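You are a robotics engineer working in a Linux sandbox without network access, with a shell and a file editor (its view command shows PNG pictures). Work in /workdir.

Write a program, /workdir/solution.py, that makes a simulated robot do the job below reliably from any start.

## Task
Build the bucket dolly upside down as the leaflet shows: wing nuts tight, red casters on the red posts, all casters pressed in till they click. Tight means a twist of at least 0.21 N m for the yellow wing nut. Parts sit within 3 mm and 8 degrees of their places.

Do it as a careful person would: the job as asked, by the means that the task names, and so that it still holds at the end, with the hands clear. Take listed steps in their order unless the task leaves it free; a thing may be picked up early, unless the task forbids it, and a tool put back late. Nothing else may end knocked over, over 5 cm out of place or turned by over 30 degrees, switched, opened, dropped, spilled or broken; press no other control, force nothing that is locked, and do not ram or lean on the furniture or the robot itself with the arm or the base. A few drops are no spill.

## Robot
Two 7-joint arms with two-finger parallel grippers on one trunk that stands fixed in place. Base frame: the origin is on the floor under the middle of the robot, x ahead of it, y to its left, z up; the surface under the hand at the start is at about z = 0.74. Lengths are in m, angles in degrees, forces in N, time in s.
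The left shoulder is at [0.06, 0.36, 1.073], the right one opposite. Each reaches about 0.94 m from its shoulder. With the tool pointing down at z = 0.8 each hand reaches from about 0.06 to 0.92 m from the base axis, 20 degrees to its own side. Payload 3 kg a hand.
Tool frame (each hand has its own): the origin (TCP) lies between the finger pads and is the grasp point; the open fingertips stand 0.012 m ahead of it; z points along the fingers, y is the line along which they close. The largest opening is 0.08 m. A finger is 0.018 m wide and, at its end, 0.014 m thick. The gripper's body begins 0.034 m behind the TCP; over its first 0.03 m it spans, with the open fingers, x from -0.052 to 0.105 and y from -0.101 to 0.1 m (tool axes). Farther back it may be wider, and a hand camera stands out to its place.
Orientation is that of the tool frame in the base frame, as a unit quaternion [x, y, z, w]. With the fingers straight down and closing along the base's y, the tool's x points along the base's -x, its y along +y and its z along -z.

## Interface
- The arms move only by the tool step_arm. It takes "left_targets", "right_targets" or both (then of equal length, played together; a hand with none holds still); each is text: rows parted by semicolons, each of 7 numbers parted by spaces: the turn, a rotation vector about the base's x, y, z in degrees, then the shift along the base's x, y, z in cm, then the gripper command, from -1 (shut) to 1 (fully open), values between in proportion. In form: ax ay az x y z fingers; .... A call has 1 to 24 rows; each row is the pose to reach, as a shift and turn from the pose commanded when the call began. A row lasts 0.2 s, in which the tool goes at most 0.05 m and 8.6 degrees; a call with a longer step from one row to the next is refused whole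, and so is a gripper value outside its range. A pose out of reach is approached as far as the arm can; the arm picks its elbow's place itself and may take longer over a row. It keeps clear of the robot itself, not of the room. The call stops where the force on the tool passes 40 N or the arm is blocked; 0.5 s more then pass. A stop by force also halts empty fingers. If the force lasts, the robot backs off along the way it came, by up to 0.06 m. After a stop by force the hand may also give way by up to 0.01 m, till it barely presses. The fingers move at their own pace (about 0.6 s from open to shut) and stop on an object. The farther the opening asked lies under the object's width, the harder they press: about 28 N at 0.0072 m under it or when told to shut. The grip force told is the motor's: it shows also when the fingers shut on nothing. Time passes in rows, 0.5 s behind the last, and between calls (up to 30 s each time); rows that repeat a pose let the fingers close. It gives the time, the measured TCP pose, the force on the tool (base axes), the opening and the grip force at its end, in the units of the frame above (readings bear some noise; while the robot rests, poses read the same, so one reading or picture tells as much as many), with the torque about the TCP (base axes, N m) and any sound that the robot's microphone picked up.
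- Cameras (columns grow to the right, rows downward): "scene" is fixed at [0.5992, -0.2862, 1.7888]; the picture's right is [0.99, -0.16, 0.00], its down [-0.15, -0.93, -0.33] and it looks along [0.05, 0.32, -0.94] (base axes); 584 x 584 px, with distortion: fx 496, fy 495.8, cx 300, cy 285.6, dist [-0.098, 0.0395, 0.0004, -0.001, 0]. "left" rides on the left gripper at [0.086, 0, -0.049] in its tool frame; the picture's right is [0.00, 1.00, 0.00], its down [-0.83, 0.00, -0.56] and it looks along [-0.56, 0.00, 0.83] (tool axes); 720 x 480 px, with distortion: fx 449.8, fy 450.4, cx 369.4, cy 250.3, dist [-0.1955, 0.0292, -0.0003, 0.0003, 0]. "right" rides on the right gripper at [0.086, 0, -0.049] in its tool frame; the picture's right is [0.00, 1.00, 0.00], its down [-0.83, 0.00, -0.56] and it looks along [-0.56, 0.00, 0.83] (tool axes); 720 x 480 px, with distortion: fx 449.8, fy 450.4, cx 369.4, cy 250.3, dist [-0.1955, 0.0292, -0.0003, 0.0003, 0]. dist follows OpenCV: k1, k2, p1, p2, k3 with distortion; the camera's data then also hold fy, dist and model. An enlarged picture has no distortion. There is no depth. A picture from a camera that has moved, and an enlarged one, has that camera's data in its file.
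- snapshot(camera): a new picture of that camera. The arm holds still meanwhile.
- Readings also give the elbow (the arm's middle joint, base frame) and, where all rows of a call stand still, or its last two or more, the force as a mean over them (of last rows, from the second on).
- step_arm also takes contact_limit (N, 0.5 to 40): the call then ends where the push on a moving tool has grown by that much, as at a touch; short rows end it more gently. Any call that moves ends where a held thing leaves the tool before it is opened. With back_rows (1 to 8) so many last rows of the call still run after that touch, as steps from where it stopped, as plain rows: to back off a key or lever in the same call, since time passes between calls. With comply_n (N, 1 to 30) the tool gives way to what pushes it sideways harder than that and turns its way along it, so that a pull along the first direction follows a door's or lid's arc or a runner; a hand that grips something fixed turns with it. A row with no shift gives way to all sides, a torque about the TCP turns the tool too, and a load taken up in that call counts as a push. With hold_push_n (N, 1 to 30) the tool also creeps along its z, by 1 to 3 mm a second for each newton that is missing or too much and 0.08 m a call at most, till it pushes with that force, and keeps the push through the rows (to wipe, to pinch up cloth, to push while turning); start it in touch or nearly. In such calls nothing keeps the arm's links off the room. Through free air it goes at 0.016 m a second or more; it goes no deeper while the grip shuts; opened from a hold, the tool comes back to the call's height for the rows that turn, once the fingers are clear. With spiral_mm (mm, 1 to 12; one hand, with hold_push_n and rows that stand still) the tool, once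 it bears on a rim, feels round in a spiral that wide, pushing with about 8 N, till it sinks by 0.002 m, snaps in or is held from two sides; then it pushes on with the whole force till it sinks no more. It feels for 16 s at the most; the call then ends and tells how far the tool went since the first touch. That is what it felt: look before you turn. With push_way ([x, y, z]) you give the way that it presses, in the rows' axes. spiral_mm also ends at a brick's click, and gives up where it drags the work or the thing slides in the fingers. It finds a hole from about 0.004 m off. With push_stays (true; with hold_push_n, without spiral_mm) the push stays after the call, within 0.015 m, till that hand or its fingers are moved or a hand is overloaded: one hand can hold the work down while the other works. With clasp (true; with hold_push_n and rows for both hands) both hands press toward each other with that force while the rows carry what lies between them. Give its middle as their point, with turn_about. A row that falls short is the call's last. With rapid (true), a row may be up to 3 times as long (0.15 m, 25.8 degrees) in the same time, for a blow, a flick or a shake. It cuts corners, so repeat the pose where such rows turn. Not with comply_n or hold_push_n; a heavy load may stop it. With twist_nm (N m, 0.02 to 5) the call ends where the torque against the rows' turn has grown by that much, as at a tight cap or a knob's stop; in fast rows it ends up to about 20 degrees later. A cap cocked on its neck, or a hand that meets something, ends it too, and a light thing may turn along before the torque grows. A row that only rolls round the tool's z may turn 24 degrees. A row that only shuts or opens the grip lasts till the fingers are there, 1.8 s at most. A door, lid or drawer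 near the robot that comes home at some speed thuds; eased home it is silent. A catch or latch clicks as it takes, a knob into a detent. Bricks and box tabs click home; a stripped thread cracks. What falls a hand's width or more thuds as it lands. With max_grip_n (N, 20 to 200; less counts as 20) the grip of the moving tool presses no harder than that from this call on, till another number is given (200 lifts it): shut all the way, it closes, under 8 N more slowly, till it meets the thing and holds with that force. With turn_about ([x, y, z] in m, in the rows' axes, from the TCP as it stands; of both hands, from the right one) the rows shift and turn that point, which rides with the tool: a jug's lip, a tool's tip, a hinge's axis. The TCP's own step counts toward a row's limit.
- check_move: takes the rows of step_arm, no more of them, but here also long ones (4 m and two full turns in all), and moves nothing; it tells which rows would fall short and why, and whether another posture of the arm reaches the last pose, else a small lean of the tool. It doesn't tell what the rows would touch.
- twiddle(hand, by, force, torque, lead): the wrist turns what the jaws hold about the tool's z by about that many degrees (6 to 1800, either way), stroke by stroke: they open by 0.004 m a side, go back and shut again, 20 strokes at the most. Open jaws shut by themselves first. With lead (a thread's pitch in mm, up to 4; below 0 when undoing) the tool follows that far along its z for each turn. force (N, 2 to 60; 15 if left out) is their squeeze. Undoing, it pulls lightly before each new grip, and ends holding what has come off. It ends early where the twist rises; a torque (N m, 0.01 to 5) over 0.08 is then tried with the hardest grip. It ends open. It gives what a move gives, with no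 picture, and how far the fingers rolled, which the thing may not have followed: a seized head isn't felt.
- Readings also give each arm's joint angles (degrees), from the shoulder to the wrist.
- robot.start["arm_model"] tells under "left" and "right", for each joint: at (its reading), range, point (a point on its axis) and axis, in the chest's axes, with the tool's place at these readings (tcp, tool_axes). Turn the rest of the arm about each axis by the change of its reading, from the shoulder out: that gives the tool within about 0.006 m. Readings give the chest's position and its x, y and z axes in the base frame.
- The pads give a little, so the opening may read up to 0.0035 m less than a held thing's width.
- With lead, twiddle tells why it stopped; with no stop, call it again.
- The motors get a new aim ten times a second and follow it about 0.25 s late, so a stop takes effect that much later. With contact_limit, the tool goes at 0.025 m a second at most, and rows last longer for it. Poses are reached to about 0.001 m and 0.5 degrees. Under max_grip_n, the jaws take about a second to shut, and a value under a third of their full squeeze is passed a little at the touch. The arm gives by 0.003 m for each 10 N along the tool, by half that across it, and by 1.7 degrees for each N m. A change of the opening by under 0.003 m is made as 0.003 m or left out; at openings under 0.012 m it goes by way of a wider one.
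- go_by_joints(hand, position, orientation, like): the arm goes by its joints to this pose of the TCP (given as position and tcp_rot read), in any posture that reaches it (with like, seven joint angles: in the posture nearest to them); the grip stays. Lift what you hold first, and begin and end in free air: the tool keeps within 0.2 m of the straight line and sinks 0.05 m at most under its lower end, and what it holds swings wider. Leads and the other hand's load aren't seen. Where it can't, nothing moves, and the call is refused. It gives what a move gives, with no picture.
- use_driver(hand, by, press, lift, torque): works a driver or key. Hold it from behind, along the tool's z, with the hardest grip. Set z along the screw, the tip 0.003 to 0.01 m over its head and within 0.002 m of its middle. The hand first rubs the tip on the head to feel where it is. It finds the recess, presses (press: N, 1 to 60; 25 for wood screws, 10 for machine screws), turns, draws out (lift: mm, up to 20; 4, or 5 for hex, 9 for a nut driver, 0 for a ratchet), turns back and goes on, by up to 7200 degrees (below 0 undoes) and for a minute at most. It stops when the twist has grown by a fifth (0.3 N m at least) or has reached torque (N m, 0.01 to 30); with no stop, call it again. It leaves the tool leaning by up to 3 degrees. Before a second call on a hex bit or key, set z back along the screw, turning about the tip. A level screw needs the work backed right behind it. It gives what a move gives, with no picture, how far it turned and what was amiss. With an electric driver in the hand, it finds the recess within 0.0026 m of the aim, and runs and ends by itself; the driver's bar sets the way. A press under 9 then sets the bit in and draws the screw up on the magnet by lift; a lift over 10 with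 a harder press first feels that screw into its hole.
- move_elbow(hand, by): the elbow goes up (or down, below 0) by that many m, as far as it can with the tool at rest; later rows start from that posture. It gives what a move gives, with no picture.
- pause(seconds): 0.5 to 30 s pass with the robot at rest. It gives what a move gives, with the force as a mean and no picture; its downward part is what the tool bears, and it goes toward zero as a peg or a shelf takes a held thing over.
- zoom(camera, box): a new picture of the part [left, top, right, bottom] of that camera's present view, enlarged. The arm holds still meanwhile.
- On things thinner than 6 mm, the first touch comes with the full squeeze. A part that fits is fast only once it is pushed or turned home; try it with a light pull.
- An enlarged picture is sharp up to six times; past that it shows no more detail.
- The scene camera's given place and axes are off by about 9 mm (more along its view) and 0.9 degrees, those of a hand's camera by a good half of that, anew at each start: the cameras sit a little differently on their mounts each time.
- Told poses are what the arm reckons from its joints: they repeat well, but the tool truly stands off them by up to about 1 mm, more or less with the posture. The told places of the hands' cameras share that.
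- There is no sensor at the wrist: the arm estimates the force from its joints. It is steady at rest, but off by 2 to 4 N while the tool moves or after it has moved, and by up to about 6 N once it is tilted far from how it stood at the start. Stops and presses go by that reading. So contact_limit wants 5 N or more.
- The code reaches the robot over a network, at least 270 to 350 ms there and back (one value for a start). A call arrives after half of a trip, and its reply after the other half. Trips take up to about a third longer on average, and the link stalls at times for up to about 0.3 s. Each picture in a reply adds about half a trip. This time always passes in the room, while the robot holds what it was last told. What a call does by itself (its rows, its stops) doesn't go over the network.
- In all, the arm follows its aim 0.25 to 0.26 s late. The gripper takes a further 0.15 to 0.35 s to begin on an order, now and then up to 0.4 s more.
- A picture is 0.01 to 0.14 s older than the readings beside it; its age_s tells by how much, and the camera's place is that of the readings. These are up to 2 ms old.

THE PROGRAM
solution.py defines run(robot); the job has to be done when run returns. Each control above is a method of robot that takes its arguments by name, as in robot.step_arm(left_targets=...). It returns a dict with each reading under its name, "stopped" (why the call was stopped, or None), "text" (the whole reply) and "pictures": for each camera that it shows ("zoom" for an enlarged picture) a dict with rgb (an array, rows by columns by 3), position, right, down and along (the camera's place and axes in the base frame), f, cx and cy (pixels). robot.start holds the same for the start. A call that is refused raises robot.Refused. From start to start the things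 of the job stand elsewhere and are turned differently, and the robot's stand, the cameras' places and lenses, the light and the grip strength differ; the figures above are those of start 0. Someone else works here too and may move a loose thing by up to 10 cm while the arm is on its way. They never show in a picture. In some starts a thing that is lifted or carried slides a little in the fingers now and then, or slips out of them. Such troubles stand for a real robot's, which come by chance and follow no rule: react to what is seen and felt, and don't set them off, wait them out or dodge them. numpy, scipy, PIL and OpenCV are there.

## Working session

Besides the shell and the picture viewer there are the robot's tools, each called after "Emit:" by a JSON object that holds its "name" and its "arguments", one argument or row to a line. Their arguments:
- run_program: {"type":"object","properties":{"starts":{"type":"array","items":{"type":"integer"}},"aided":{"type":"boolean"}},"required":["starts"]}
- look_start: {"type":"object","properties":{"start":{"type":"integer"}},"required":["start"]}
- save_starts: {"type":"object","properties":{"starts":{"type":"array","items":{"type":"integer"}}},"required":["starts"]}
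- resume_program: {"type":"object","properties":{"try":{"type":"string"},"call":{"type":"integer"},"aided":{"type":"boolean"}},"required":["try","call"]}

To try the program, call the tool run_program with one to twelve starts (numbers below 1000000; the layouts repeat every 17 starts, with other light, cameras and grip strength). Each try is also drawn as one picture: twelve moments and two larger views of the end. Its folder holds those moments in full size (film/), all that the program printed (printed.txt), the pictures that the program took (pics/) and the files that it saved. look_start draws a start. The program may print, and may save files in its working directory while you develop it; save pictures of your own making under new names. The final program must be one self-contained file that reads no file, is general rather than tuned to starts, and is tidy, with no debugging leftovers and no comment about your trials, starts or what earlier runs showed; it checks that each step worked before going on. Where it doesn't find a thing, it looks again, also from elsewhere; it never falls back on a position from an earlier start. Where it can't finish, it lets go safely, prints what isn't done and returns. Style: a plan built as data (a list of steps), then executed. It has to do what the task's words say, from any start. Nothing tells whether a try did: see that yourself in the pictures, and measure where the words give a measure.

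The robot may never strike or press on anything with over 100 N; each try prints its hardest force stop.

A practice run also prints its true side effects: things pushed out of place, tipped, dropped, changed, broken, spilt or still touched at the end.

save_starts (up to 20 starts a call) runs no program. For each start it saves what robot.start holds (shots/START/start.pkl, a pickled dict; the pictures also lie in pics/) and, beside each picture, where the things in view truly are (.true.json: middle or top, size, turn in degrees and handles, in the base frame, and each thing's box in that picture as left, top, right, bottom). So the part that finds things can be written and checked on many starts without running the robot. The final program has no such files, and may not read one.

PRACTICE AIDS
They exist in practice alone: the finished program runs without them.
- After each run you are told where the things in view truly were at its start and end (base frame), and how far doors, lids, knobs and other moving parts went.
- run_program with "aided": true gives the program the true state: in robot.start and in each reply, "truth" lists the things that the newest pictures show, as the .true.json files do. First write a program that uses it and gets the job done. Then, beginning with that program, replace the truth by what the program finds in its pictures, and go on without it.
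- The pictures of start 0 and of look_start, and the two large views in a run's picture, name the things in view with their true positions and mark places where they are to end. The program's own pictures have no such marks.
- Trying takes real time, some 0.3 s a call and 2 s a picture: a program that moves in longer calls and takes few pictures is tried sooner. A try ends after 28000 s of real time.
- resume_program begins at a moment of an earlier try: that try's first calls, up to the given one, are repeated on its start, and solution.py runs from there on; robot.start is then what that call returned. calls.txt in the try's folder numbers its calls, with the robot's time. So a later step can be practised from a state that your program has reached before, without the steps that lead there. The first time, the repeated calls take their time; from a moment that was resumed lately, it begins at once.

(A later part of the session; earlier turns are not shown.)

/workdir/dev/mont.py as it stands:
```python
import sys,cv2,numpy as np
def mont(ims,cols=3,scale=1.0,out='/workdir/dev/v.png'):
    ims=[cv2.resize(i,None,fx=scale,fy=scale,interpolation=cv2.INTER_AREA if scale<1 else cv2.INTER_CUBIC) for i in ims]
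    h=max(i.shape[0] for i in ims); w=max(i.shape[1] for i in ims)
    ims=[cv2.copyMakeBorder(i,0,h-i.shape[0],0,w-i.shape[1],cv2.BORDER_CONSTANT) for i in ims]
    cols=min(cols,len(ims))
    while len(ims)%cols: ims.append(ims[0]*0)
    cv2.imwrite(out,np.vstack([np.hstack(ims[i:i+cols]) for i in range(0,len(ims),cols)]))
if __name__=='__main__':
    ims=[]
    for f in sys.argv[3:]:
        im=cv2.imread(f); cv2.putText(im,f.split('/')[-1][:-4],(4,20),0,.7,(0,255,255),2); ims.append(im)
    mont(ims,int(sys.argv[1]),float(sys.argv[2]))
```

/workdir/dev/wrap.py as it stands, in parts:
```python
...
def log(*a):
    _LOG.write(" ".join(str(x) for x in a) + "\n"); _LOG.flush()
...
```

```bash
cd /workdir; sed -n 200,230p runs/033_start218/log.txt | cut -c1-220; cat dev/common.py | head -80; ls runs/033_start218 runs/033_start218/film; ls runs/033_start218/ov | head -100 | tr '\n' ' '
```

```text
== tighten wing nut 3 [call 207, t 526, real 1034, cpu 81, mb 351]
  room right -90 210
    #209 snapshot {'camera': 'right'}
  review base:0.78 | base [703.8, -144.3, 738.6] yaw -95.3 tilt 0.0 [0s]
  seen nut q 0.88 [669.6, -191.3, 786.6] yaw -20.3 tilt 0.6  hand yaw 159.2
  sits wing nut 3 True [-0.3, -0.8, 6.4] yaw 75.0 tilt 0.6
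    #211 step r 4 {'contact_limit': 8.0}   p [0.6713, -0.1914, 0.8075] yaw 159.6 F [2.9, 2.8, 4.8] Tz -0.05 w 0.0377
    shut w 0.0148 F [2.5, 2.3, 4.7]
    #220 snapshot {'camera': 'right'}
  review base:0.76 caster t:0.64 grey cas:0.85 | base [704.6, -146.1, 738.7] yaw -96.7 tilt 0.0 [2s]
  seen nut q 0.77 [669.0, -192.2, 785.8] yaw -10.8 tilt 0.1  hand yaw -20.1
  sits wing nut 3 True [-0.2, -1.0, 5.4] yaw 85.8 tilt 0.1
    #223 step r 4 {'contact_limit': 8.0}   p [0.6696, -0.1933, 0.8056] yaw 169.0 F [2.4, 2.6, 2.0] Tz 0.07 w 0.0376
    shut w 0.0147 F [2.0, 4.1, 2.1]
    #232 snapshot {'camera': 'right'}
  review base:0.75 caster t:0.66 | base [704.6, -147.0, 738.9] yaw -97.4 tilt 0.0 [1s]
  seen nut q 0.79 [668.7, -193.2, 782.5] yaw -4.5 tilt 0.2  hand yaw -11.3
    #235 step r 4 {'contact_limit': 8.0}   p [0.669, -0.1928, 0.8022] yaw 175.3 F [1.0, 1.1, 1.7] Tz 0.16 w 0.0376
    shut w 0.0148 F [1.1, 0.3, 1.5]
    #239 snapshot {'camera': 'right'}
  review base:0.06 caster t:0.20 grey cas:0.11 | base [704.6, -147.0, 738.9] yaw -97.4 tilt 0.0 [2s]
  seen nut q 0.80 [668.0, -193.3, 781.8] yaw 28.1 tilt 0.3  hand yaw -4.6
    #242 step r 4 {'contact_limit': 8.0}   p [0.6678, -0.1931, 0.8014] yaw -152.2 F [0.4, 0.9, 1.5] Tz 0.11 w 0.0384
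    shut w 0.0148 F [0.4, 1.0, 1.6]
    #244 step r 4 {'hold_push_n': 19.679999999999996}   p [0.6683, -0.193, 0.8011] yaw -152.3 F [-5.0, 0.5, 19.3] Tz 0.0 w 0.0148
    #245 step r 23 {'twist_nm': 0.3, 'hold_push_n': 19.679999999999996} stopped in row 4 (right hand): the torque grew by the amount asked; the commanded pose is now the measured one  p [0.6701, -0.1928, 0.8004] yaw 179.
    #246 step r 5 {'twist_nm': 0.5, 'hold_push_n': 19.679999999999996} stopped in row 3 (right hand): the torque grew by the amount asked; the commanded pose is now the measured one  p [0.6719, -0.1919, 0.8005] yaw 174.6
    #249 snapshot {'camera': 'right'}
  review base:0.12 | base [708.5, -145.6, 738.9] yaw -97.4 tilt 0.0 [1s]
  seen nut q 0.86 [670.9, -191.8, 781.1] yaw -154.5 tilt 0.3  hand yaw 174.2
== drop the sockets into the posts [call 249, t 637, real 1273, cpu 88, mb 351]
import pickle,glob,os,sys,time
for _f in sorted(glob.glob(os.environ.get('SRC','/workdir/src')+'/[a-j]_*.py')): exec(compile(open(_f).read(),_f,'exec'))
from mont import mont
class Cam0:
    def __init__(s): s.cast=np.zeros(2); s.mount=np.eye(4); s.shake=ARM_ERROR
def loadview(path,cam):
    p=pickle.load(open(path+'.pkl','rb')); p['rgb']=cv2.imread(path+'.png')[:,:,::-1].copy()
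    v=View(p,cam); v.meta=p; v.name=path.split('/')[-1]; return v
def overlay(v,items,scale=2,crop=True,found=None):
    im=cv2.resize(v.rgb[:,:,::-1],None,fx=scale,fy=scale,interpolation=cv2.INTER_CUBIC); allp=[]
    for sh,at in items:
        i,o=sh.seen_edges(apply(inverse(at),v.eye)); P=apply(at,sh.points[i])
        px=(v.pixels(P)+.5)*scale-.5; ok=v.inside(px/scale)
        allp.append(px[ok])
        for p in px[ok]: cv2.circle(im,(int(p[0]*16),int(p[1]*16)),12,(0,255,0),-1,cv2.LINE_AA,4)
    if crop and sum(len(a) for a in allp):
        a=np.vstack(allp); lo=np.maximum(a.min(0)-25,0).astype(int); hi=(a.max(0)+25).astype(int); im=im[lo[1]:hi[1],lo[0]:hi[0]]
    return np.ascontiguousarray(im)
def fitsize(im,w=580,h=440):
    s=min(w/im.shape[1],h/im.shape[0]); return cv2.resize(im,None,fx=s,fy=s,interpolation=cv2.INTER_AREA if s<1 else cv2.INTER_CUBIC)
np.set_printoptions(precision=4,suppress=True,linewidth=200)
def basepose(t): return pose(turn(Z,t['yaw']),[*t['centre'][:2],.74])@shift(0,-.0128,0)
CAL=[12,12,10,8,6,5,4,4,3,3,2,2,1.5,1.5]
def dataset(d):
    class D: pass
    D.cams={k:Camera(k,ARM_ERROR) for k in 'lrs'}
    D.v={os.path.basename(f)[:-4]:None for f in glob.glob(d+'/*.pkl')}
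    for n in D.v: D.v[n]=loadview(d+'/'+n,D.cams[n[0] if n[1] in 'bt' and n[0] in 'lr' else 's'])
    D.truth=D.v['full'].meta['truth']; return D
def desc(T): return f"{(T[:3,3]*1000).round(1)} yaw {heading(T[:3,0]):.2f}"
def fk(m,q):
    T=np.eye(4); out=[]
    for p,a,at,v in zip(m['point'],m['axis'],m['at'],q):
        p=np.array(p)+[0,0,1.073]; out.append((apply(T,p),T[:3,:3]@a)); T=T@shift(*p)@spin(unit(a),v-at)@shift(*-p)
    return out,T@pose(np.array(m['tool_axes']).T,np.array(m['tcp'])+[0,0,1.073])
import json
def runview(path,cam):
    j=json.load(open(path+'.json')); j['rgb']=cv2.imread(path+'.png')[:,:,::-1].copy()
    if 'fx' in j and 'f' not in j: j['f']=j['fx']
    return View(j,cam)
import gzip,re
def picfile(run,call):
    L=[l.split() for l in open(f'/workdir/runs/{run}/calls.txt')]; k=[int(l[0]) for l in L if l[-1] in('snapshot','zoom')]
    F=sorted(f[:-4] for f in glob.glob(f'/workdir/runs/{run}/pics/*.png') if not os.path.basename(f).startswith('000'))
    M=[int(m) for m in re.findall(r'#(\d+) (?:snapshot|zoom)',open(f'/workdir/runs/{run}/log.txt').read())]
    return F[len(F)-len(M)+M.index(call)]
def state(run,call):
    n=max(int(os.path.basename(f)[:-3]) for f in glob.glob(f'/workdir/runs/{run}/st/*.gz') if int(os.path.basename(f)[:-3])<=call)
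    return pickle.load(gzip.open(f'/workdir/runs/{run}/st/{n}.gz'))
def callview(run,call):
    f=picfile(run,call); name=f.split('_')[-1]; s=state(run,call)
    cam=Camera(name,ARM_ERROR if name in('left','right') else spread(.02,.1)); cam.mount=s['mounts'][{'left':0,'right':1}.get(name,2)]; cam.cast=s.get('casts',np.zeros((3,2)))[{'left':0,'right':1}.get(name,2)]
    return runview(f,cam)
runs/033_start218:
calls.txt
film
film.png
held
log.txt
ov
pics
printed.txt
solution.py
st

runs/033_start218/film:
00_0s.png
01_50s.png
02_125s.png
03_185s.png
04_300s.png
05_473s.png
06_730s.png
07_952s.png
08_1070s.png
09_1175s.png
10_1335s.png
11_1483s.png
0034.jpg 0046.jpg 0052.jpg 0058.jpg 0060.jpg 0066.jpg 0072.jpg 0074.jpg 0081.jpg 0087.jpg 0089.jpg 0095.jpg 0101.jpg 0106.jpg 0117.jpg 0127.jpg 0136.jpg 0145.jpg 0155.jpg 0157.jpg 0168.jpg 0178.jpg 0187.jpg 0197.jpg 0207.jpg 0209.jpg 0220.jpg 0232.jpg 0239.jpg 0249.jpg 0251.jpg 0253.jpg 0259.jpg 0263.jpg 0271.jpg 0273.jpg 0285.jpg 0291.jpg 0296.jpg 0300.jpg 0306.jpg 0312.jpg 0314.jpg 0320.jpg 0328.jpg 0332.jpg 0338.jpg 0343.jpg 0347.jpg 0353.jpg 0361.jpg 0363.jpg 0369.jpg 0371.jpg 0399.jpg 0411.jpg 0423.jpg 0456.jpg 0468.jpg 0480.jpg 0503.jpg 0526.jpg 0540.jpg 
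```

```bash
cd /workdir; cat dev/mont.py; python - <<'EOF'
import cv2,numpy as np
ims=[cv2.resize(cv2.imread(f'runs/033_start218/ov/{n:04d}.jpg'),(600,400)) for n in (220,232,239,249)]
f=[cv2.resize(cv2.imread(f'runs/033_start218/film/{n}.png'),(600,400)) for n in ('05_473s','06_730s')]
cv2.imwrite('dev/v.png',np.vstack([np.hstack(ims[:2]),np.hstack(ims[2:]),np.hstack(f)]))
EOF
sed -n 228,250p runs/033_start218/calls.txt | cut -c1-200; cat runs/033_start218/printed.txt | head -30 | cut -c1-200
```

```text
import sys,cv2,numpy as np
def mont(ims,cols=3,scale=1.0,out='/workdir/dev/v.png'):
    ims=[cv2.resize(i,None,fx=scale,fy=scale,interpolation=cv2.INTER_AREA if scale<1 else cv2.INTER_CUBIC) for i in ims]
    h=max(i.shape[0] for i in ims); w=max(i.shape[1] for i in ims)
    ims=[cv2.copyMakeBorder(i,0,h-i.shape[0],0,w-i.shape[1],cv2.BORDER_CONSTANT) for i in ims]
    cols=min(cols,len(ims))
    while len(ims)%cols: ims.append(ims[0]*0)
    cv2.imwrite(out,np.vstack([np.hstack(ims[i:i+cols]) for i in range(0,len(ims),cols)]))
if __name__=='__main__':
    ims=[]
    for f in sys.argv[3:]:
        im=cv2.imread(f); cv2.putText(im,f.split('/')[-1][:-4],(4,20),0,.7,(0,255,255),2); ims.append(im)
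    mont(ims,int(sys.argv[1]),float(sys.argv[2]))
228 596.2 s step_arm
229 601.5 s step_arm
230 604.6 s step_arm
231 605.9 s step_arm
232 606.2 s snapshot
233 610.5 s step_arm
234 611.7 s step_arm
235 613.4 s step_arm
236 614.8 s step_arm
237 618.0 s step_arm
238 619.2 s step_arm
239 619.6 s snapshot
240 624.8 s step_arm
241 626.1 s step_arm
242 627.7 s step_arm
243 629.4 s step_arm
244 631.0 s step_arm
245 632.6 s step_arm
246 634.2 s step_arm
247 635.7 s step_arm
248 637.0 s step_arm
249 637.3 s snapshot
250 641.6 s step_arm
drop the sockets into the posts: the socket isn't where it was
drop the sockets into the posts: the socket isn't where it was
drop the sockets into the posts: no grasp brings the socket to its seat
drop the sockets into the posts: no grasp brings the socket to its seat
drop the sockets into the posts: no grasp brings the socket to its seat
drop the sockets into the posts: the socket isn't where it was
drop the sockets into the posts: the socket isn't where it was
drop the sockets into the posts: no grasp brings the socket to its seat
drop the sockets into the posts: no grasp brings the socket to its seat
drop the sockets into the posts: no grasp brings the socket to its seat
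drop the sockets into the posts: the socket isn't where it was
drop the sockets into the posts: no grasp brings the socket to its seat
drop the sockets into the posts: the socket isn't where it was
drop the sockets into the posts: the socket isn't in the fingers as meant
drop the sockets into the posts: the socket isn't in the fingers as meant
```

View /workdir/dev/v.png

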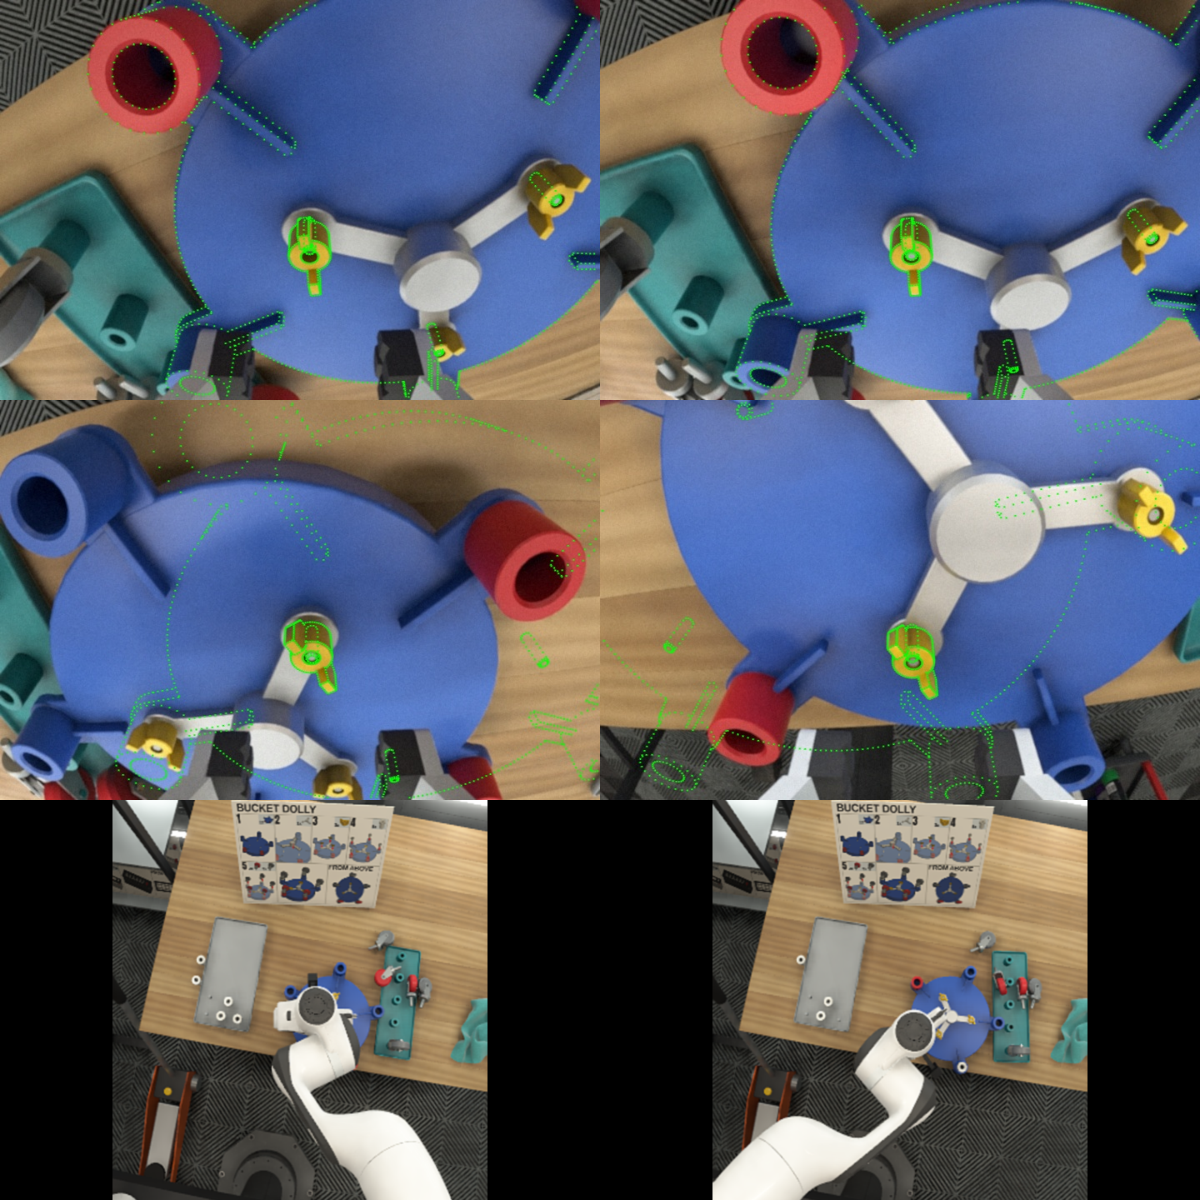

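```bash
cd /workdir; python - <<'EOF'
import cv2,numpy as np
ims=[cv2.resize(cv2.imread(f'runs/033_start218/ov/{n:04d}.jpg'),(600,400)) for n in (314,320,328,363,369,371)]
cv2.imwrite('dev/v.png',np.vstack([np.hstack(ims[:2]),np.hstack(ims[2:4]),np.hstack(ims[4:])]))
EOF
grep -n "#32[3-5]" runs/033_start218/log.txt | cut -c1-420; grep -A1 "#325" runs/033_start218/log.txt | tail -1 | tr '|' '\n' | tail -8 | cut -c1-300
```

```text
328:    #323 step r 5 {'contact_limit': 8.0} stopped in row 2 (right hand): the force on the tool changed by as much as was asked; the commanded pose now l  p [0.8369, -0.2431, 0.8414] yaw 62.1 F [0.7, 1.3, 4.1] Tz 0.1 w 0.0251
329:    #324 step r 5 {'contact_limit': 8.0} stopped in row 3 (right hand): the force on the tool changed by as much as was asked; the commanded pose now l  p [0.8364, -0.2434, 0.8413] yaw 62.0 F [0.7, 0.5, 2.8] Tz -0.05 w 0.0251
330:    #325 step r 3 {'hold_push_n': 8, 'spiral_mm': 4, 'push_way': [0, 0, -1]} stopped in row 3 (right hand): it sank and bears again, or is held from two sides; the commanded pose is now t  p [0.8378, -0.2406, 0.8292] yaw 62.9 F [3.0, 0.1, 2.9] Tz 0.05 w 0.0251
 left_width: 0.0346 
 left_gripper_force: 0.0 
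 left_joint angles: [1.3, -44.2, -44.7, 145.5, -30.9, 72.1, 26.2] 
 left_elbow: [-0.1171, 0.422, 1.3409] 
 right_position: [0.8378, -0.2406, 0.8292] 
 right_tcp_rot: [-0.52, 0.851, 0.039, 0.066] 
 right_ft_force: [3.0, 0.1, 2.9] 
 right_mean force: [0.36, 1.06
```

View /workdir/dev/v.png

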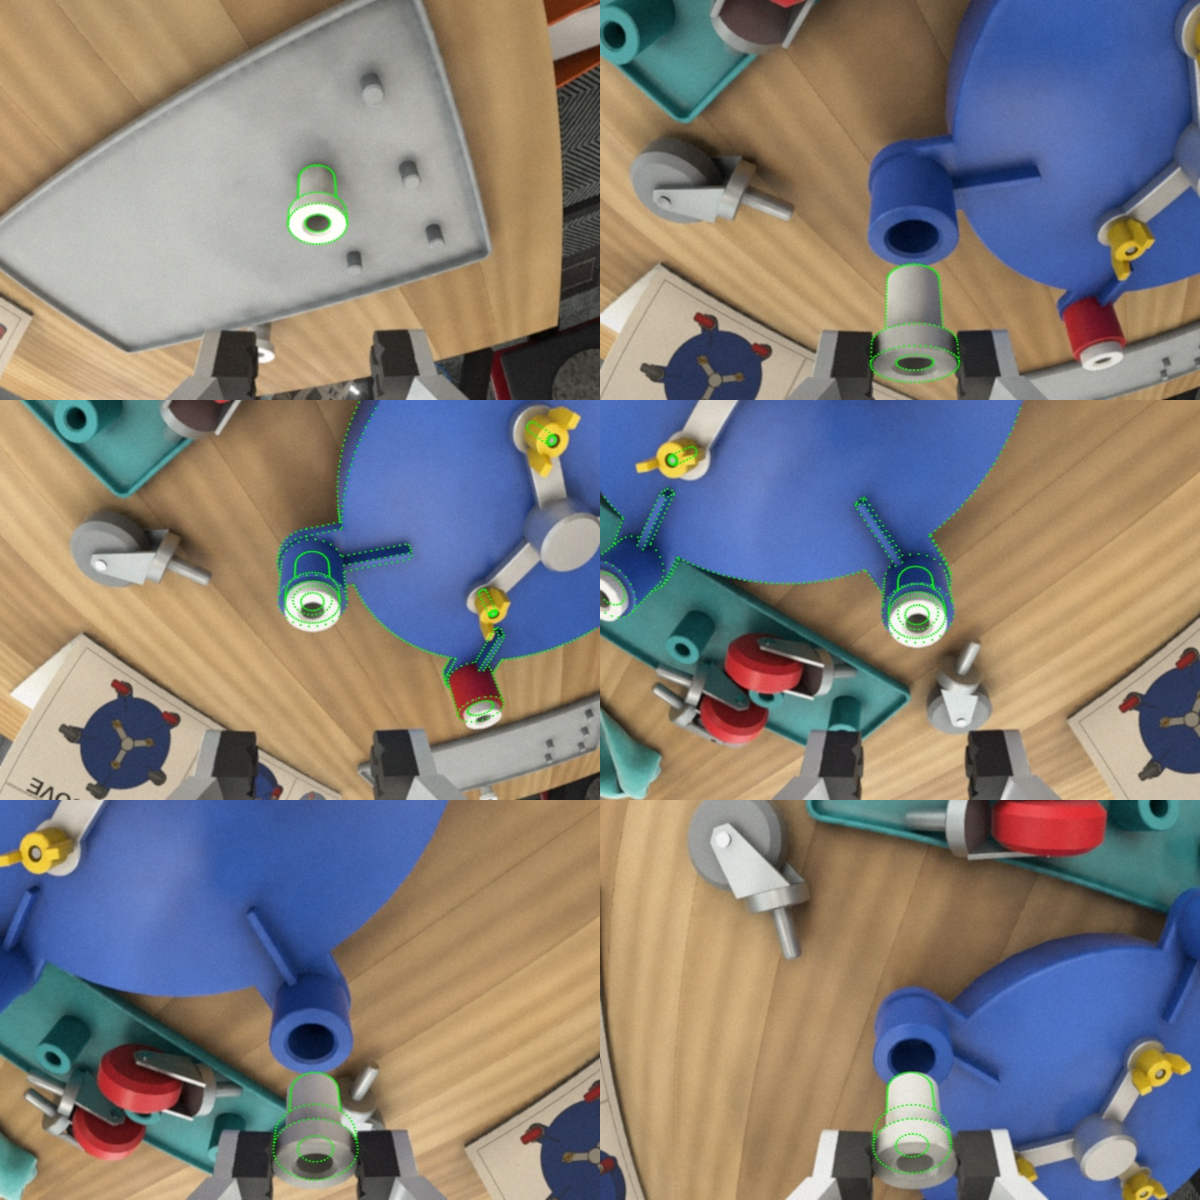

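```bash
cd /workdir; cat src/e_fit.py; grep -n "def fit_held" -A32 src/*.py | cut -d- -f3- | head -5
```

```text
# ---------------------------------------------------------------- fitting shapes to the edges in pictures

Edges = namedtuple("Edges", "view index normal found weight in_frame")


def find_edges(view, shape, at, reach):
    """Looks across each visible edge of the shape, within reach (m), for its match in the picture."""
    index, outward = shape.seen_edges(apply(inverse(at), view.eye))
    points = apply(at, shape.points[index])
    pixels = view.pixels(points)
    keep = view.inside(pixels, 3)
    in_frame = keep.sum()
    keep[keep] = view.shows(points[keep])
    if keep.sum() < 8:
        return None
    index, outward, points, pixels = index[keep], outward[keep], points[keep], pixels[keep]
    step = view.pixels(points + 0.2 * MM * shape.along[index] @ at[:3, :3].T) - pixels
    along = unit(step)
    normal = np.c_[along[:, 1], -along[:, 0]]
    off = np.sum((view.pixels(points + 0.2 * MM * outward @ at[:3, :3].T) - pixels) * normal, axis=1)
    normal[off < 0] *= -1
    size = view.pixel_size(points.mean(axis=0))
    span = float(np.clip(reach / size, 1.6, 40))
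    offsets = np.arange(-int(span) - 3, int(span) + 4)
    line = pixels[:, None] + offsets[None, :, None] * normal[:, None]
    profile = sum(sample(view.smooth, line + k * along[:, None]) for k in (-1.5, 0, 1.5)) / 3
    change = np.linalg.norm(profile[:, 2:] - profile[:, :-2], axis=2)
    strength = change / (0.5 * profile[:, 1:-1].mean(axis=2) + 60)
    peak = (change[:, 1:-1] >= change[:, :-2]) & (change[:, 1:-1] > change[:, 2:])
    middle = offsets[2:-2]
    own = nearest(view.colours, line[:, :-4])[np.arange(len(index)), :, shape.colour[index]]
    fitting = np.where(outward.any(axis=1)[:, None], 0.35 + 0.65 * own, 1.0)
    merit = peak * np.sqrt(strength[:, 1:-1]) * fitting * np.exp(-0.5 * (middle / (0.7 * span)) ** 2)
    row, best = np.arange(len(index)), merit.argmax(axis=1)
    before, top, after = (change[row, best + k] for k in range(3))
    fine = np.clip(0.5 * (before - after) / np.minimum(before - 2 * top + after, -1e-6), -0.5, 0.5)
    weight = peak[row, best] * np.clip((strength[row, best + 1] - 0.03) / 0.12, 0, 1) * fitting[row, best]
    foreshortening = np.clip(np.linalg.norm(step, axis=1) * size / (0.2 * MM), 0, 1)
    return Edges(view, index, normal, pixels + (middle[best] + fine)[:, None] * normal,
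                 np.c_[weight * foreshortening, foreshortening], in_frame)


def edge_misses(edges, points, at):
    """Pixels from each model edge to its match, and their slopes for moves of the thing and of the camera."""
    view = edges.view
    to_camera = inverse(view.place) @ at
    local = apply(to_camera, points)
    pixels = view.pixels_of_local(local)
    slope = np.stack([np.sum((view.pixels_of_local(local + 1e-5 * axis) - pixels) * edges.normal, axis=1)
                      for axis in np.eye(3)], axis=1) / 1e-5
    own = slope @ to_camera[:3, :3]
    return (np.sum((edges.found - pixels) * edges.normal, axis=1),
            np.c_[np.cross(points, own), own], -np.c_[np.cross(local, slope), slope])


def spread(turn_degrees, shift_mm):
    """How far a pose may be off, about and along each axis."""
    return np.r_[np.radians(turn_degrees) * np.ones(3), np.asarray(shift_mm) * MM * np.ones(3)]


UPRIGHT = spread((0.02, 0.02, 60), 50)
FIXED = spread(0.005, 0.01)
ARM_ERROR = spread(0.06, 0.3)
MOUNT_ERROR = spread(0.8, 8)
COARSE = (6, 5, 4, 3, 2.5, 2, 1.5, 1.2, 1)
FINE = (2, 1.5, 1.2, 1, 0.8)


def fit(shape, at, views, reaches, doubt, axes=None, calibrate=None):
    """Moves the shape onto the edges in the views; with calibrate, that camera's mount is fitted too.

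    The doubt holds for the shape's middle, in the given axes (else the base frame's)."""
    frame = expected = pose(axes, apply(at, shape.middle))
    within = inverse(frame) @ at
    points = apply(within, shape.points)
    prior = np.r_[doubt, MOUNT_ERROR] ** -2.0
    for reach in reaches:
        matches = [e for e in (find_edges(v, shape, frame @ within, reach * MM) for v in views) if e is not None]
        for _ in range(3):
            normal = np.diag(prior)
            pull = -prior * np.r_[six_of(inverse(expected) @ frame), six_of(calibrate.mount if calibrate else pose())]
            for edges in matches:
                miss, by_thing, by_camera = edge_misses(edges, points[edges.index], frame)
                scale = max(0.8, 0.35 * reach * MM / edges.view.pixel_size(frame[:3, 3]))
                weight = edges.weight[:, 0] / (1 + (miss / scale) ** 2) ** 2 / (2 * scale) ** 2
                slopes = np.c_[by_thing, by_camera * (edges.view.camera is calibrate), by_camera]
                h, g = slopes.T @ (slopes * weight[:, None]), slopes.T @ (weight * miss)
                gain = h[:12, 12:] @ np.linalg.inv(h[12:, 12:] + np.diag(edges.view.camera.shake ** -2.0))
                normal += h[:12, :12] - gain @ h[12:, :12]
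                pull += g[:12] - gain @ g[12:]
            step = np.linalg.solve(normal, pull)
            frame = frame @ small_motion(step[:6])
            if calibrate:
                calibrate.mount = calibrate.mount @ small_motion(step[6:])
    return frame @ within


def reconcile(shape, poses, views):
    """From a thing's pose as each view of one camera alone gives it, finds that camera's mount and the one true pose."""
    points, camera = evenly(shape.points, 30), views[0].camera
    pixels = np.array([view.pixels(apply(at, points)) for at, view in zip(poses, views)])

    def placed(values):
        camera.mount = small_motion(values[:6] * MOUNT_ERROR)
        return shift(*values[6:9] * MM) @ poses[0] @ spin(Z, values[9])

    def misses(values):
        at = placed(values)
        return np.r_[(np.array([view.pixels(apply(at, points)) for view in views]) - pixels).ravel() / 3, values[:6]]

    return placed(optimize.least_squares(misses, np.zeros(10)).x)


def edge_tally(shape, at, view, tolerance=0.6):
    """How many of the shape's edge points the picture shows within the tolerance (mm), should show, and frames."""
    size = view.pixel_size(at[:3, 3])
    limit = max(0.9, tolerance * MM / size)
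    edges = find_edges(view, shape, at, 2 * limit * size)
    if edges is None:
        return 0.0, 0.0, 0
    miss = edge_misses(edges, shape.points[edges.index], at)[0]
    met = np.minimum(2 * edges.weight[:, 0], edges.weight[:, 1]) * np.exp(-0.5 * (miss / limit) ** 2)
    return met.sum(), edges.weight[:, 1].sum(), edges.in_frame


def match_quality(shape, at, view, tolerance=0.6):
    met, due, framed = edge_tally(shape, at, view, tolerance)
    return met / max(due, 0.4 * framed) if max(due, 0.4 * framed) > 15 else 0.0
src/f_search.py:130:def fit_held(shape, expected, tool, view):
    """The pose of a part in the fingers, where it may have slid or turned from the expected one."""
    def weighed(start, reaches, doubt, bar=0.35, bonus=0.0):
        at = fit(shape, start, [view], reaches, doubt, tool[:3, :3])
        met, due, _ = edge_tally(shape, at, view)
```

```bash
cd /workdir; cat dev/wrap.py; cat dev/build.sh
```

```text
# ======== dev wrapper
import pickle, time, os, sys, traceback, resource
_T0 = time.time(); _LOG = open("log.txt", "a")
def log(*a):
    _LOG.write(" ".join(str(x) for x in a) + "\n"); _LOG.flush()
def _d(T): return f"{(T[:3,3]*1000).round(1).tolist()} yaw {heading(T[:3,0]):.1f} tilt {tilt(T):.1f}"
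def _td(a, T):
    y, l = yaw_and_lean(T); p = a.posture(T)
    return f"{a.name[0]} ({T[0,3]:.3f},{T[1,3]:.3f},{T[2,3]:.3f}) lean {length(l):.0f}@{heading(l):.0f} tw {p.twist:.0f} bend {p.bend:.0f} sl {p.slack*1e3:.0f}"
class _Robot:
    def __init__(s, r, n): s.r, s.n, s.Refused, s.start, s.t, s.truth, s.pic = r, n, r.Refused, dict(r.start), 0, None, 0
    def __getattr__(s, name):
        def call(**k):
            s.n += 1
            try: out = getattr(s.r, name)(**k)
            except s.r.Refused as e: log(f"    #{s.n} {name} REFUSED {e}"); raise
            s.t = out.get("time_s", s.t); s.truth = out.get("truth") or s.truth
            h = next((h for h in ("left", "right") if h + "_targets" in k), k.get("hand"))
            if h:
                o = {a: b for a, b in k.items() if "targets" not in a and a not in("position", "orientation")}
                if o or out.get("stopped") or out.get("heard") or VERBOSE or abs(out[h+'_ft_force'][2]) > 9:
                    log(f"    #{s.n} {name[:4]} {h[0]} {k.get(h+'_targets','').count(';')+1} {o} {(out.get('stopped') or '')[:110]} {out.get('heard') or ''} p {out[h+'_position']} yaw {yaw_and_lean(pose(Rotation.from_quat(out[h+'_tcp_rot']).as_matrix()))[0]:.1f} F {out[h+'_ft_force']} Tz {out[h+'_ft_torque'][2]} w {out[h+'_width']}" + (f" J {out[h+'_joint angles']}" if name[:4] == "go_b" else ""))
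                if "out of reach" in out["text"] or "spiral_mm" in k: log("      TEXT", out["text"][:500].replace("\n", " | "))
            if out.get("pictures"): log(f"    #{s.n} {name} {k}")
            return out
        return call
def _err(job, kind, at):
    T = job.robot.truth
    if not T: return ""
    c = apply(at, SHAPES[kind].middle); T = [t for t in T if t["name"].endswith(kind)]
    if not T: return ""
    t = min(T, key=lambda t: length(t["centre"] - c)); return f"err {((c - t['centre'])*1e3).round(1).tolist()} t{t['tilt']}"
def _hook(cls, name, after):
    f = getattr(cls, name)
    def g(self, *a, **k):
        t = time.process_time(); r = f(self, *a, **k); after(self, a, r, time.process_time() - t); return r
    setattr(cls, name, g)
_pick = lambda s, a, r, t: log(f"  pick {r.thing.kind} c{r.cost:.1f} w{(r.width or 0)*1e3:.0f}/{r.opening*1e3:.0f} {_td(r.arm, r.tool)} part {_d(r.thing.at)} [{t:.0f}s]")
for _n in ("choose_pick", "choose_handle", "choose_touch"): _hook(Planner, _n, _pick)
_hook(Planner, "choose_place", lambda s, a, r, t: log(f"  place {r.target.seat.name} c{r.cost:.1f} {_td(a[0].arm, r.tool)} t{tilt(r.target.at):.0f} [{t:.0f}s]"))
_hook(Planner, "freeing_shift", lambda s, a, r, t: log("  FREEING", r))
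_hook(Planner, "base_shift", lambda s, a, r, t: log("  shift", r))
_hook(Planner, "turning_room", lambda s, a, r, t: log("  room", r[0].name, round(r[1]), round(r[2])))
_hook(Planner, "route", lambda s, a, r, t: r is None and log("  NO ROUTE", _td(a[0], a[0].pose), _td(a[0], a[1])))
_hook(World, "review", lambda s, a, r, t: log("  review", " ".join(f"{k.kind[:8]}:{q:.2f}" for k, q in r.items()), "| base", _d(s.base.at), f"[{t:.0f}s]"))
_hook(World, "seek", lambda s, a, r, t: a[2] and log("  seek", a[0], a[2], [(p.core * 1e3).round().tolist() + [round(tilt(p.at))] for p in r], f"[{t:.0f}s]"))
_hook(World, "look_in_seat", lambda s, a, r, t: a[0] in s.built and log("  found in seat", a[0].name, _d(s.built[a[0]].on_base)))
_hook(World, "pin_base", lambda s, a, r, t: a[0] in CASTER_SEATS and log("  pin", r, _d(s.base.at)))
_hook(World, "sits", lambda s, a, r, t: log("  sits", a[0].name, r, _d(inverse(s.base.at @ a[0].at) @ a[1])))
def _insp(s, a, r, t):
    v = a[0].last_view; s.world.block_view(v, r.core, r.shape.radius, s.hand(a[0]))
    log(f"  seen {r.kind} q {likeness(r.shape, r.at, v):.2f} {_d(r.at)} {_err(s, r.kind, r.at)} hand yaw {yaw_and_lean(a[0].pose)[0]:.1f}"); _snap(s, v, [(r.shape, r.at), (s.world.base.shape, s.world.base.at)])
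_hook(Job, "inspect", _insp)
_hook(Arm, "look", lambda s, a, r, t: setattr(s, "last_view", r))
_hook(Job, "calibrate", lambda s, a, r, t: log("  mount", six_of(a[0][0].camera.mount).round(4), _d(s.world.base.at), "cast", a[0][0].camera.cast.round(2), s.scene.cast.round(2)))
_hook(Arm, "grip", lambda s, a, r, t: a[0] == 0 and log(f"    shut w {s.width} F {s.force.tolist()}"))
_hook(Job, "grasp", lambda s, a, r, t: log(f"  grasped w {a[0].arm.width} f {a[0].arm.squeeze} joints {a[0].arm.joints.round().tolist()}"))
_sl = Job.settle_load
def _sl2(s, v):
    l = s.load; b = l.within; os.makedirs("held", exist_ok=True); pickle.dump((l.kind, b, l.arm.width), open(f"held/{s.robot.n}.pkl", "wb")); _sl(s, v); at = l.arm.pose @ l.within; d = six_of(l.within @ inverse(b)); v.blockers = l.arm.fingers()
    log(f"  held q {likeness(SHAPES[l.kind], at, v):.2f} turn {np.degrees(d[:3]).round(1).tolist()} shift {((l.within-b)[:3,3]*1e3).round(1).tolist()} {_err(s, l.kind, at)} joints {l.arm.joints.round().tolist()}"); _snap(s, v, [(SHAPES[l.kind], at)])
Job.settle_load = _sl2
def _snap(job, v, items):
    im = v.rgb[:, :, ::-1].copy(); os.makedirs("ov", exist_ok=True)
    for sh, at in items:
        px = v.pixels(apply(at, sh.points[sh.seen_edges(apply(inverse(at), v.eye))[0]]))
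        for p in px[v.inside(px)]: cv2.circle(im, (int(p[0] * 16), int(p[1] * 16)), 8, (0, 255, 0), -1, cv2.LINE_AA, 4)
    cv2.imwrite(f"ov/{job.robot.n:04}.jpg", im)
def _state(job):
    w, name = job.world, lambda x: x.name if isinstance(x, (Seat, Arm, Camera)) else x
    return dict(n=job.robot.n, done=[name(x) for x in job.done], mounts=[c.mount for c in (job.arms[0].camera, job.arms[1].camera, job.scene)],
                casts=[c.cast for c in (job.arms[0].camera, job.arms[1].camera, job.scene)],
                arms=[{k: v for k, v in vars(a).items() if k not in ("robot", "camera", "last_view", "parking", "ready")} for a in job.arms],
                base=w.base and w.base.at, trays=[(t.kind, t.at) for t in w.trays], loose=[(t.kind, t.at) for t in w.loose],
                built=[(s.name, t.on_base) for s, t in w.built.items()], maps=w.ground is not None and (np.packbits(w.table), np.packbits(w.bulky), np.float16(w.ground - TABLE)),
                load=job.load and (job.load.arm.name, job.load.kind, job.load.within, job.load.width))
def _restore(job, s):
    w = job.world; names = {x.name: x for x in SEATS + job.arms + [job.scene]}
    job.done |= {names.get(x, x) for x in s["done"]}
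    for c, m in zip((job.arms[0].camera, job.arms[1].camera, job.scene), s["mounts"]): c.mount = m
    for c, m in zip((job.arms[0].camera, job.arms[1].camera, job.scene), s.get("casts", [])): c.cast = m
    for a, v in zip(job.arms, s["arms"]): vars(a).update(v)
    w.base = Thing("base", s["base"]); w.trays = [Thing(*t) for t in s["trays"]]; w.loose = [Thing(*t) for t in s["loose"]]
    for n, at in s["built"]: w.built[names[n]] = Seated(names[n].kind, w.base.at @ at, w.base)
    w.table, w.bulky = (np.unpackbits(m)[:np.prod(ROOM.size)].reshape(ROOM.size) for m in s["maps"][:2]); w.ground = np.float32(s["maps"][2]) + np.float32(TABLE)
    if s["load"]: job.load = Load(names[s["load"][0]], *s["load"][1:])
_plan, _attempt, _run, _JOB = make_plan, attempt, run, []
def make_plan(job):
    _JOB.append(job)
    if RESUME: _restore(job, RESUME)
    return [s for s in _plan(job) if not any(s.name.startswith(k) for k in SKIP)]
class _Stop(BaseException): pass
def attempt(robot, name, action, *a):
    import gzip
    job = _JOB[0]; os.makedirs("st", exist_ok=True); pickle.dump(_state(job), gzip.open(f"st/{robot.n}.gz", "wb", 1))
    if (STOP and name.startswith(STOP)) or len(_TROUBLES) > MAX_TROUBLES: raise _Stop
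    log(f"== {name} [call {robot.n}, t {robot.t:.0f}, real {time.time()-_T0:.0f}, cpu {time.process_time():.0f}, mb {resource.getrusage(resource.RUSAGE_SELF).ru_maxrss//1024}]")
    def act(*a):
        try: action(*a)
        except (Trouble, robot.Refused) as e: log("  TROUBLE", e); _TROUBLES.append(e); raise
    return _attempt(robot, name, act, *a)
_TROUBLES = []
def run(robot):
    global RESUME
    import gzip
    if RESUME: RESUME = pickle.load(gzip.open("/workdir/runs/" + RESUME))
    r = _Robot(robot, RESUME["n"] if RESUME else 0)
    if RESUME:
        for h in ("left", "right"): r.start.update({f"{h}_{k}": v for k, v in dict(tcp_rot=[0,1,0,0], position=[.6,0,1], width=.08, gripper_force=0, ft_force=[0,0,0]).items()}, **{h + "_joint angles": [0]*7})
    try: _run(r)
    except _Stop: log("stopped")
    except Exception: log(traceback.format_exc()); raise
    log(f"end [call {r.n}, t {r.t:.0f}, real {time.time()-_T0:.0f}, cpu {time.process_time():.0f}]")
#!/bin/bash
# usage: build.sh [RESUME state] [STOP step prefix] [max troubles] [verbose]
cd /workdir; (cat src/[a-j]_*.py; echo; echo "RESUME, STOP, MAX_TROUBLES, VERBOSE = '$1', '$2', ${3:-4}, ${4:-0}"; echo "SKIP = [k for k in '$SKIP'.split(',') if k]"; cat dev/wrap.py) > solution.py; OMP_NUM_THREADS=1 python -c "import solution" && echo built
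```

```bash
cd /workdir; sed -n 95,149p src/f_search.py; sed -n 402,422p runs/033_start228/log.txt | cut -c1-230; sed -n 609,622p runs/033_start228/log.txt | cut -c1-230
```

```text
        edges, faces = (sum(maps.take(column[:, None] + flat, mode="clip") for column in index.T) / index.shape[1]
                        for index in templates(shape, rotations, cores, view.eye, level, grid))
        scores = edges * (0.2 + 0.8 * faces)
        for part in grouped(cells[patch], shape.radius / step):
            for best in np.argsort(-scores[:, part].max(axis=1))[:20]:
                k = part[scores[best, part].argmax()]
                scored.append((scores[best, k], on_plane(spots[k], view.eye, heights[best]), rotations[best]))
    chosen = []
    for _, core, rotation in sorted(scored, key=lambda entry: -entry[0]):
        at = pose(rotation, core - rotation @ shape.core)
        near = [p for p in chosen if length(apply(p, shape.core) - core) < 0.4 * shape.radius]
        if len(near) < 4 and all(turn_between(p, at) > 25 for p in near):
            chosen.append(at)
        if len(chosen) == count:
            break
    return chosen


def sight_of(shape, at, view):
    return shape.sight(int(np.argmax(SIGHT_LINES @ (apply(inverse(at), view.eye) - shape.middle))))


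def colour_match(shape, at, view):
    """How much the shape's faces have their own colours in the picture."""
    sight = sight_of(shape, at, view)
    points = apply(at, sight.face)
    pixels = view.pixels(points)
    keep = view.inside(pixels) & view.shows(points)
    return float(nearest(view.colours, pixels)[keep, sight.colour[keep]].mean()) if keep.sum() > 2 else 0.8


def likeness(shape, at, view):
    return match_quality(shape, at, view) * min(1.0, 0.3 + colour_match(shape, at, view))


def fit_held(shape, expected, tool, view):
    """The pose of a part in the fingers, where it may have slid or turned from the expected one."""
    def weighed(start, reaches, doubt, bar=0.35, bonus=0.0):
        at = fit(shape, start, [view], reaches, doubt, tool[:3, :3])
        met, due, _ = edge_tally(shape, at, view)
        return met * min(1.0, 0.4 + colour_match(shape, at, view)) - bar * due + bonus - turn_between(at, expected) / 30, at

    def turned(at, axis, angle, drop=0.0):
        return weighed(shift(z=-drop) @ tool @ spin(axis, angle) @ inverse(tool) @ at, COARSE, spread((4, 5, 4), (6, 1, 6)))

    options = [weighed(expected, COARSE[3:], spread((1.5, 2.5, 1.5), (1.2, 0.5, 1.2)), 0.3, 1.5)]
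    options += [turned(expected, Y, angle, drop) for angle in either_way(0, 10, 22, 38, 60) for drop in (0, 6 * MM)]
    for count in (4, 2, 1, 0):
        options.sort(key=lambda option: -option[0])
        if likeness(shape, options[0][1], view) > 0.8:
            break
        if count == 4:
            options += [turned(expected, axis, angle) for axis in (X, Z) for angle in either_way(12, 28)]
        options += [turned(at, axis, angle) for _, at in options[:count] for axis in (X, Y, Z) for angle in (-9, 9)]
    return options[0][1]
== stand the casters in the sockets, red on red [call 371, t 920, real 1930, cpu 173, mb 436]
  pick red caster c7.8 w50/59 r (0.594,-0.483,0.756) lean 40@30 tw 79 bend 29 sl 248 part [620.9, -453.0, 753.4] yaw -60.3 tilt 90.1 [1s]
  pick red caster c7.8 w50/59 r (0.594,-0.483,0.756) lean 40@30 tw 79 bend 29 sl 248 part [620.9, -453.0, 753.4] yaw -60.3 tilt 90.1 [0s]
    #374 snapshot {'camera': 'right'}
  review red cast:0.93 | base [701.4, -11.2, 739.7] yaw 82.6 tilt 0.0 [0s]
  seen red caster q 0.93 [620.4, -450.9, 754.4] yaw -60.3 tilt 89.1  hand yaw -150.1
  pick red caster c5.7 w50/59 r (0.593,-0.481,0.758) lean 39@29 tw 80 bend 27 sl 250 part [620.4, -450.9, 754.4] yaw -60.3 tilt 89.1 [0s]
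    #376 step r 7 {'contact_limit': 8.0}   p [0.5933, -0.4811, 0.7584] yaw -150.2 F [0.6, 0.0, -1.8] Tz 0.16 w 0.0594
    shut w 0.0492 F [0.6, -0.1, -1.7]
  grasped w 0.0492 f 39.1 joints [-25.0, 34.0, 11.0, 125.0, 107.0, 22.0, 30.0]
  place caster 4 c5.2 r (0.807,0.055,0.853) lean 50@68 tw -48 bend 32 sl 36 t0 [0s]
    #381 snapshot {'camera': 'right'}
  held q 0.84 turn [-2.4, -2.7, 4.0] shift [1.5, 2.8, 2.3]  joints [6.0, 62.0, 32.0, 69.0, 27.0, 22.0, -75.0]
  review socket t:0.71 | base [701.4, -11.2, 739.7] yaw 82.6 tilt 0.0 [0s]
  pin True [701.6, -11.2, 739.7] yaw 82.6 tilt 0.0
  place caster 4 c3.1 r (0.807,0.057,0.855) lean 47@64 tw -48 bend 29 sl 37 t0 [0s]
    #383 step r 6 {'contact_limit': 8.0} stopped in row 3 (right hand): the force on the tool changed by as much as was asked; the commanded pose now l  p [0.8074, 0.0563, 0.8832] yaw 70.5 F [0.3, -0.8, -1.1] Tz 0.24 w 0.0489
    #384 step r 6 {'contact_limit': 8.0} stopped in row 3 (right hand): the force on the tool changed by as much as was asked; the commanded pose now l  p [0.807, 0.0568, 0.883] yaw 70.3 F [0.3, -0.3, -0.1] Tz 0.47 w 0.0489
  TROUBLE the red caster doesn't go into its place
== get clear [call 384, t 956, real 1996, cpu 177, mb 436]
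    shut w 0.0489 F [-0.1, -0.1, -0.2]
== look the dolly over [call 532, t 1300, real 2786, cpu 263, mb 436]
    #534 snapshot {'camera': 'scene'}
    #535 zoom {'camera': 'scene', 'box': [208, 175, 437, 404]}
    #536 zoom {'camera': 'scene', 'box': [95, 218, 326, 449]}
    #537 zoom {'camera': 'scene', 'box': [319, 136, 540, 357]}
  seek nut 1 [] [2s]
== set the wing nuts on the studs [call 537, t 1304, real 2810, cpu 273, mb 436]
    #538 snapshot {'camera': 'scene'}
    #539 zoom {'camera': 'scene', 'box': [208, 175, 437, 404]}
    #540 zoom {'camera': 'scene', 'box': [95, 218, 326, 449]}
    #541 zoom {'camera': 'scene', 'box': [319, 136, 540, 357]}
  seek nut 1 [] [2s]
    #542 zoom {'camera': 'scene', 'box': [265, 255, 417, 407]}
    #543 zoom {'camera': 'scene', 'box': [231, 169, 378, 316]}
```

```bash
cd /workdir; cat > dev/t41.py <<'EOF'
import re,glob,sys,numpy as np
# tighten stats: estimated gap at the final look; base turn in each tighten step; spirals
fin=[];spun=[];calls=[]
for f in sorted(glob.glob('/workdir/runs/0[23]*/log.txt')):
    run=f.split('/')[-2]
    if int(run[:3])<27: continue
    T=open(f).read()
    for blk in T.split('\n== ')[1:]:
        if not blk.startswith('tighten'): continue
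        b=[(float(m[0]),float(m[1]),float(m[2])) for m in re.findall(r'review base:([\d.]+).*?base \[[-\d.]+, [-\d.]+, ([\d.]+)\] yaw ([-\d.]+)',blk)]
        n=[float(m) for m in re.findall(r'seen nut q [\d.]+ \[[-\d.]+, [-\d.]+, ([\d.]+)\]',blk)]
        if not b or len(b)!=len(n): continue
        g=[x-y[1]-41.6 for x,y in zip(n,b)]
        fin.append(g[-1]); turn_=abs((b[-1][2]-b[0][2]+180)%360-180)
        if turn_>10 or min(q for q,_,_ in b)<0.3: print(run,blk[:19],np.round(g,1),[q for q,_,_ in b],round(turn_))
fin=np.array(fin); print(len(fin),np.percentile(fin,[0,5,25,50,75,95,99,100]).round(2))
EOF
python dev/t41.py; grep -n "NUT_SEATS =" -B3 -A8 src/c_parts.py
```

```text
033_start218 tighten wing nut 3  [6.4 5.5 2.  1.3 0.6] [0.78, 0.76, 0.75, 0.06, 0.12] 2
118 [-0.1   0.1   0.2   0.4   0.6   1.1   1.35  1.5 ]
86-
87-ANY_TURN = tuple(range(0, 360, 15))
88-BRACE_SEATS = [Seat("the brace", "brace", shift(z=DECK), (0, 120, 240), 19 * MM, 0, 3 * MM)]
89:NUT_SEATS = [Seat(f"wing nut {k + 1}", "nut", at @ shift(z=DECK + BRACE_ARM), ANY_TURN[:12], 13 * MM, 6.5 * MM, 7.5 * MM)
90-             for k, at in enumerate(STUDS)]
91-SOCKET_SEATS = [Seat(f"socket {k + 1}", "socket", at @ shift(z=42.3 * MM), (0,), 24 * MM, 0, 9 * MM)
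92-                for k, at in enumerate(POSTS)]
93-CASTER_SEATS = [Seat(f"caster {k + 1}", "red caster" if colour == "red" else "grey caster", at @ shift(z=75 * MM),
94-                     ANY_TURN, 27 * MM, 1.5 * MM, 10 * MM) for k, (at, colour) in enumerate(zip(POSTS, POST_COLOURS))]
95-CUP_SEATS = [Seat("a cup", "", at @ shift(z=35 * MM), ANY_TURN, 27 * MM, 0, 10 * MM) for at in CUPS]
96-OPEN_FLOOR = Seat("a free spot", "", np.eye(4), (0,), 0, 0, 2 * MM)
97-LAST_RESORT = Seat("a free spot", "", np.eye(4), (0,), 15 * MM, 0, 20 * MM)
```

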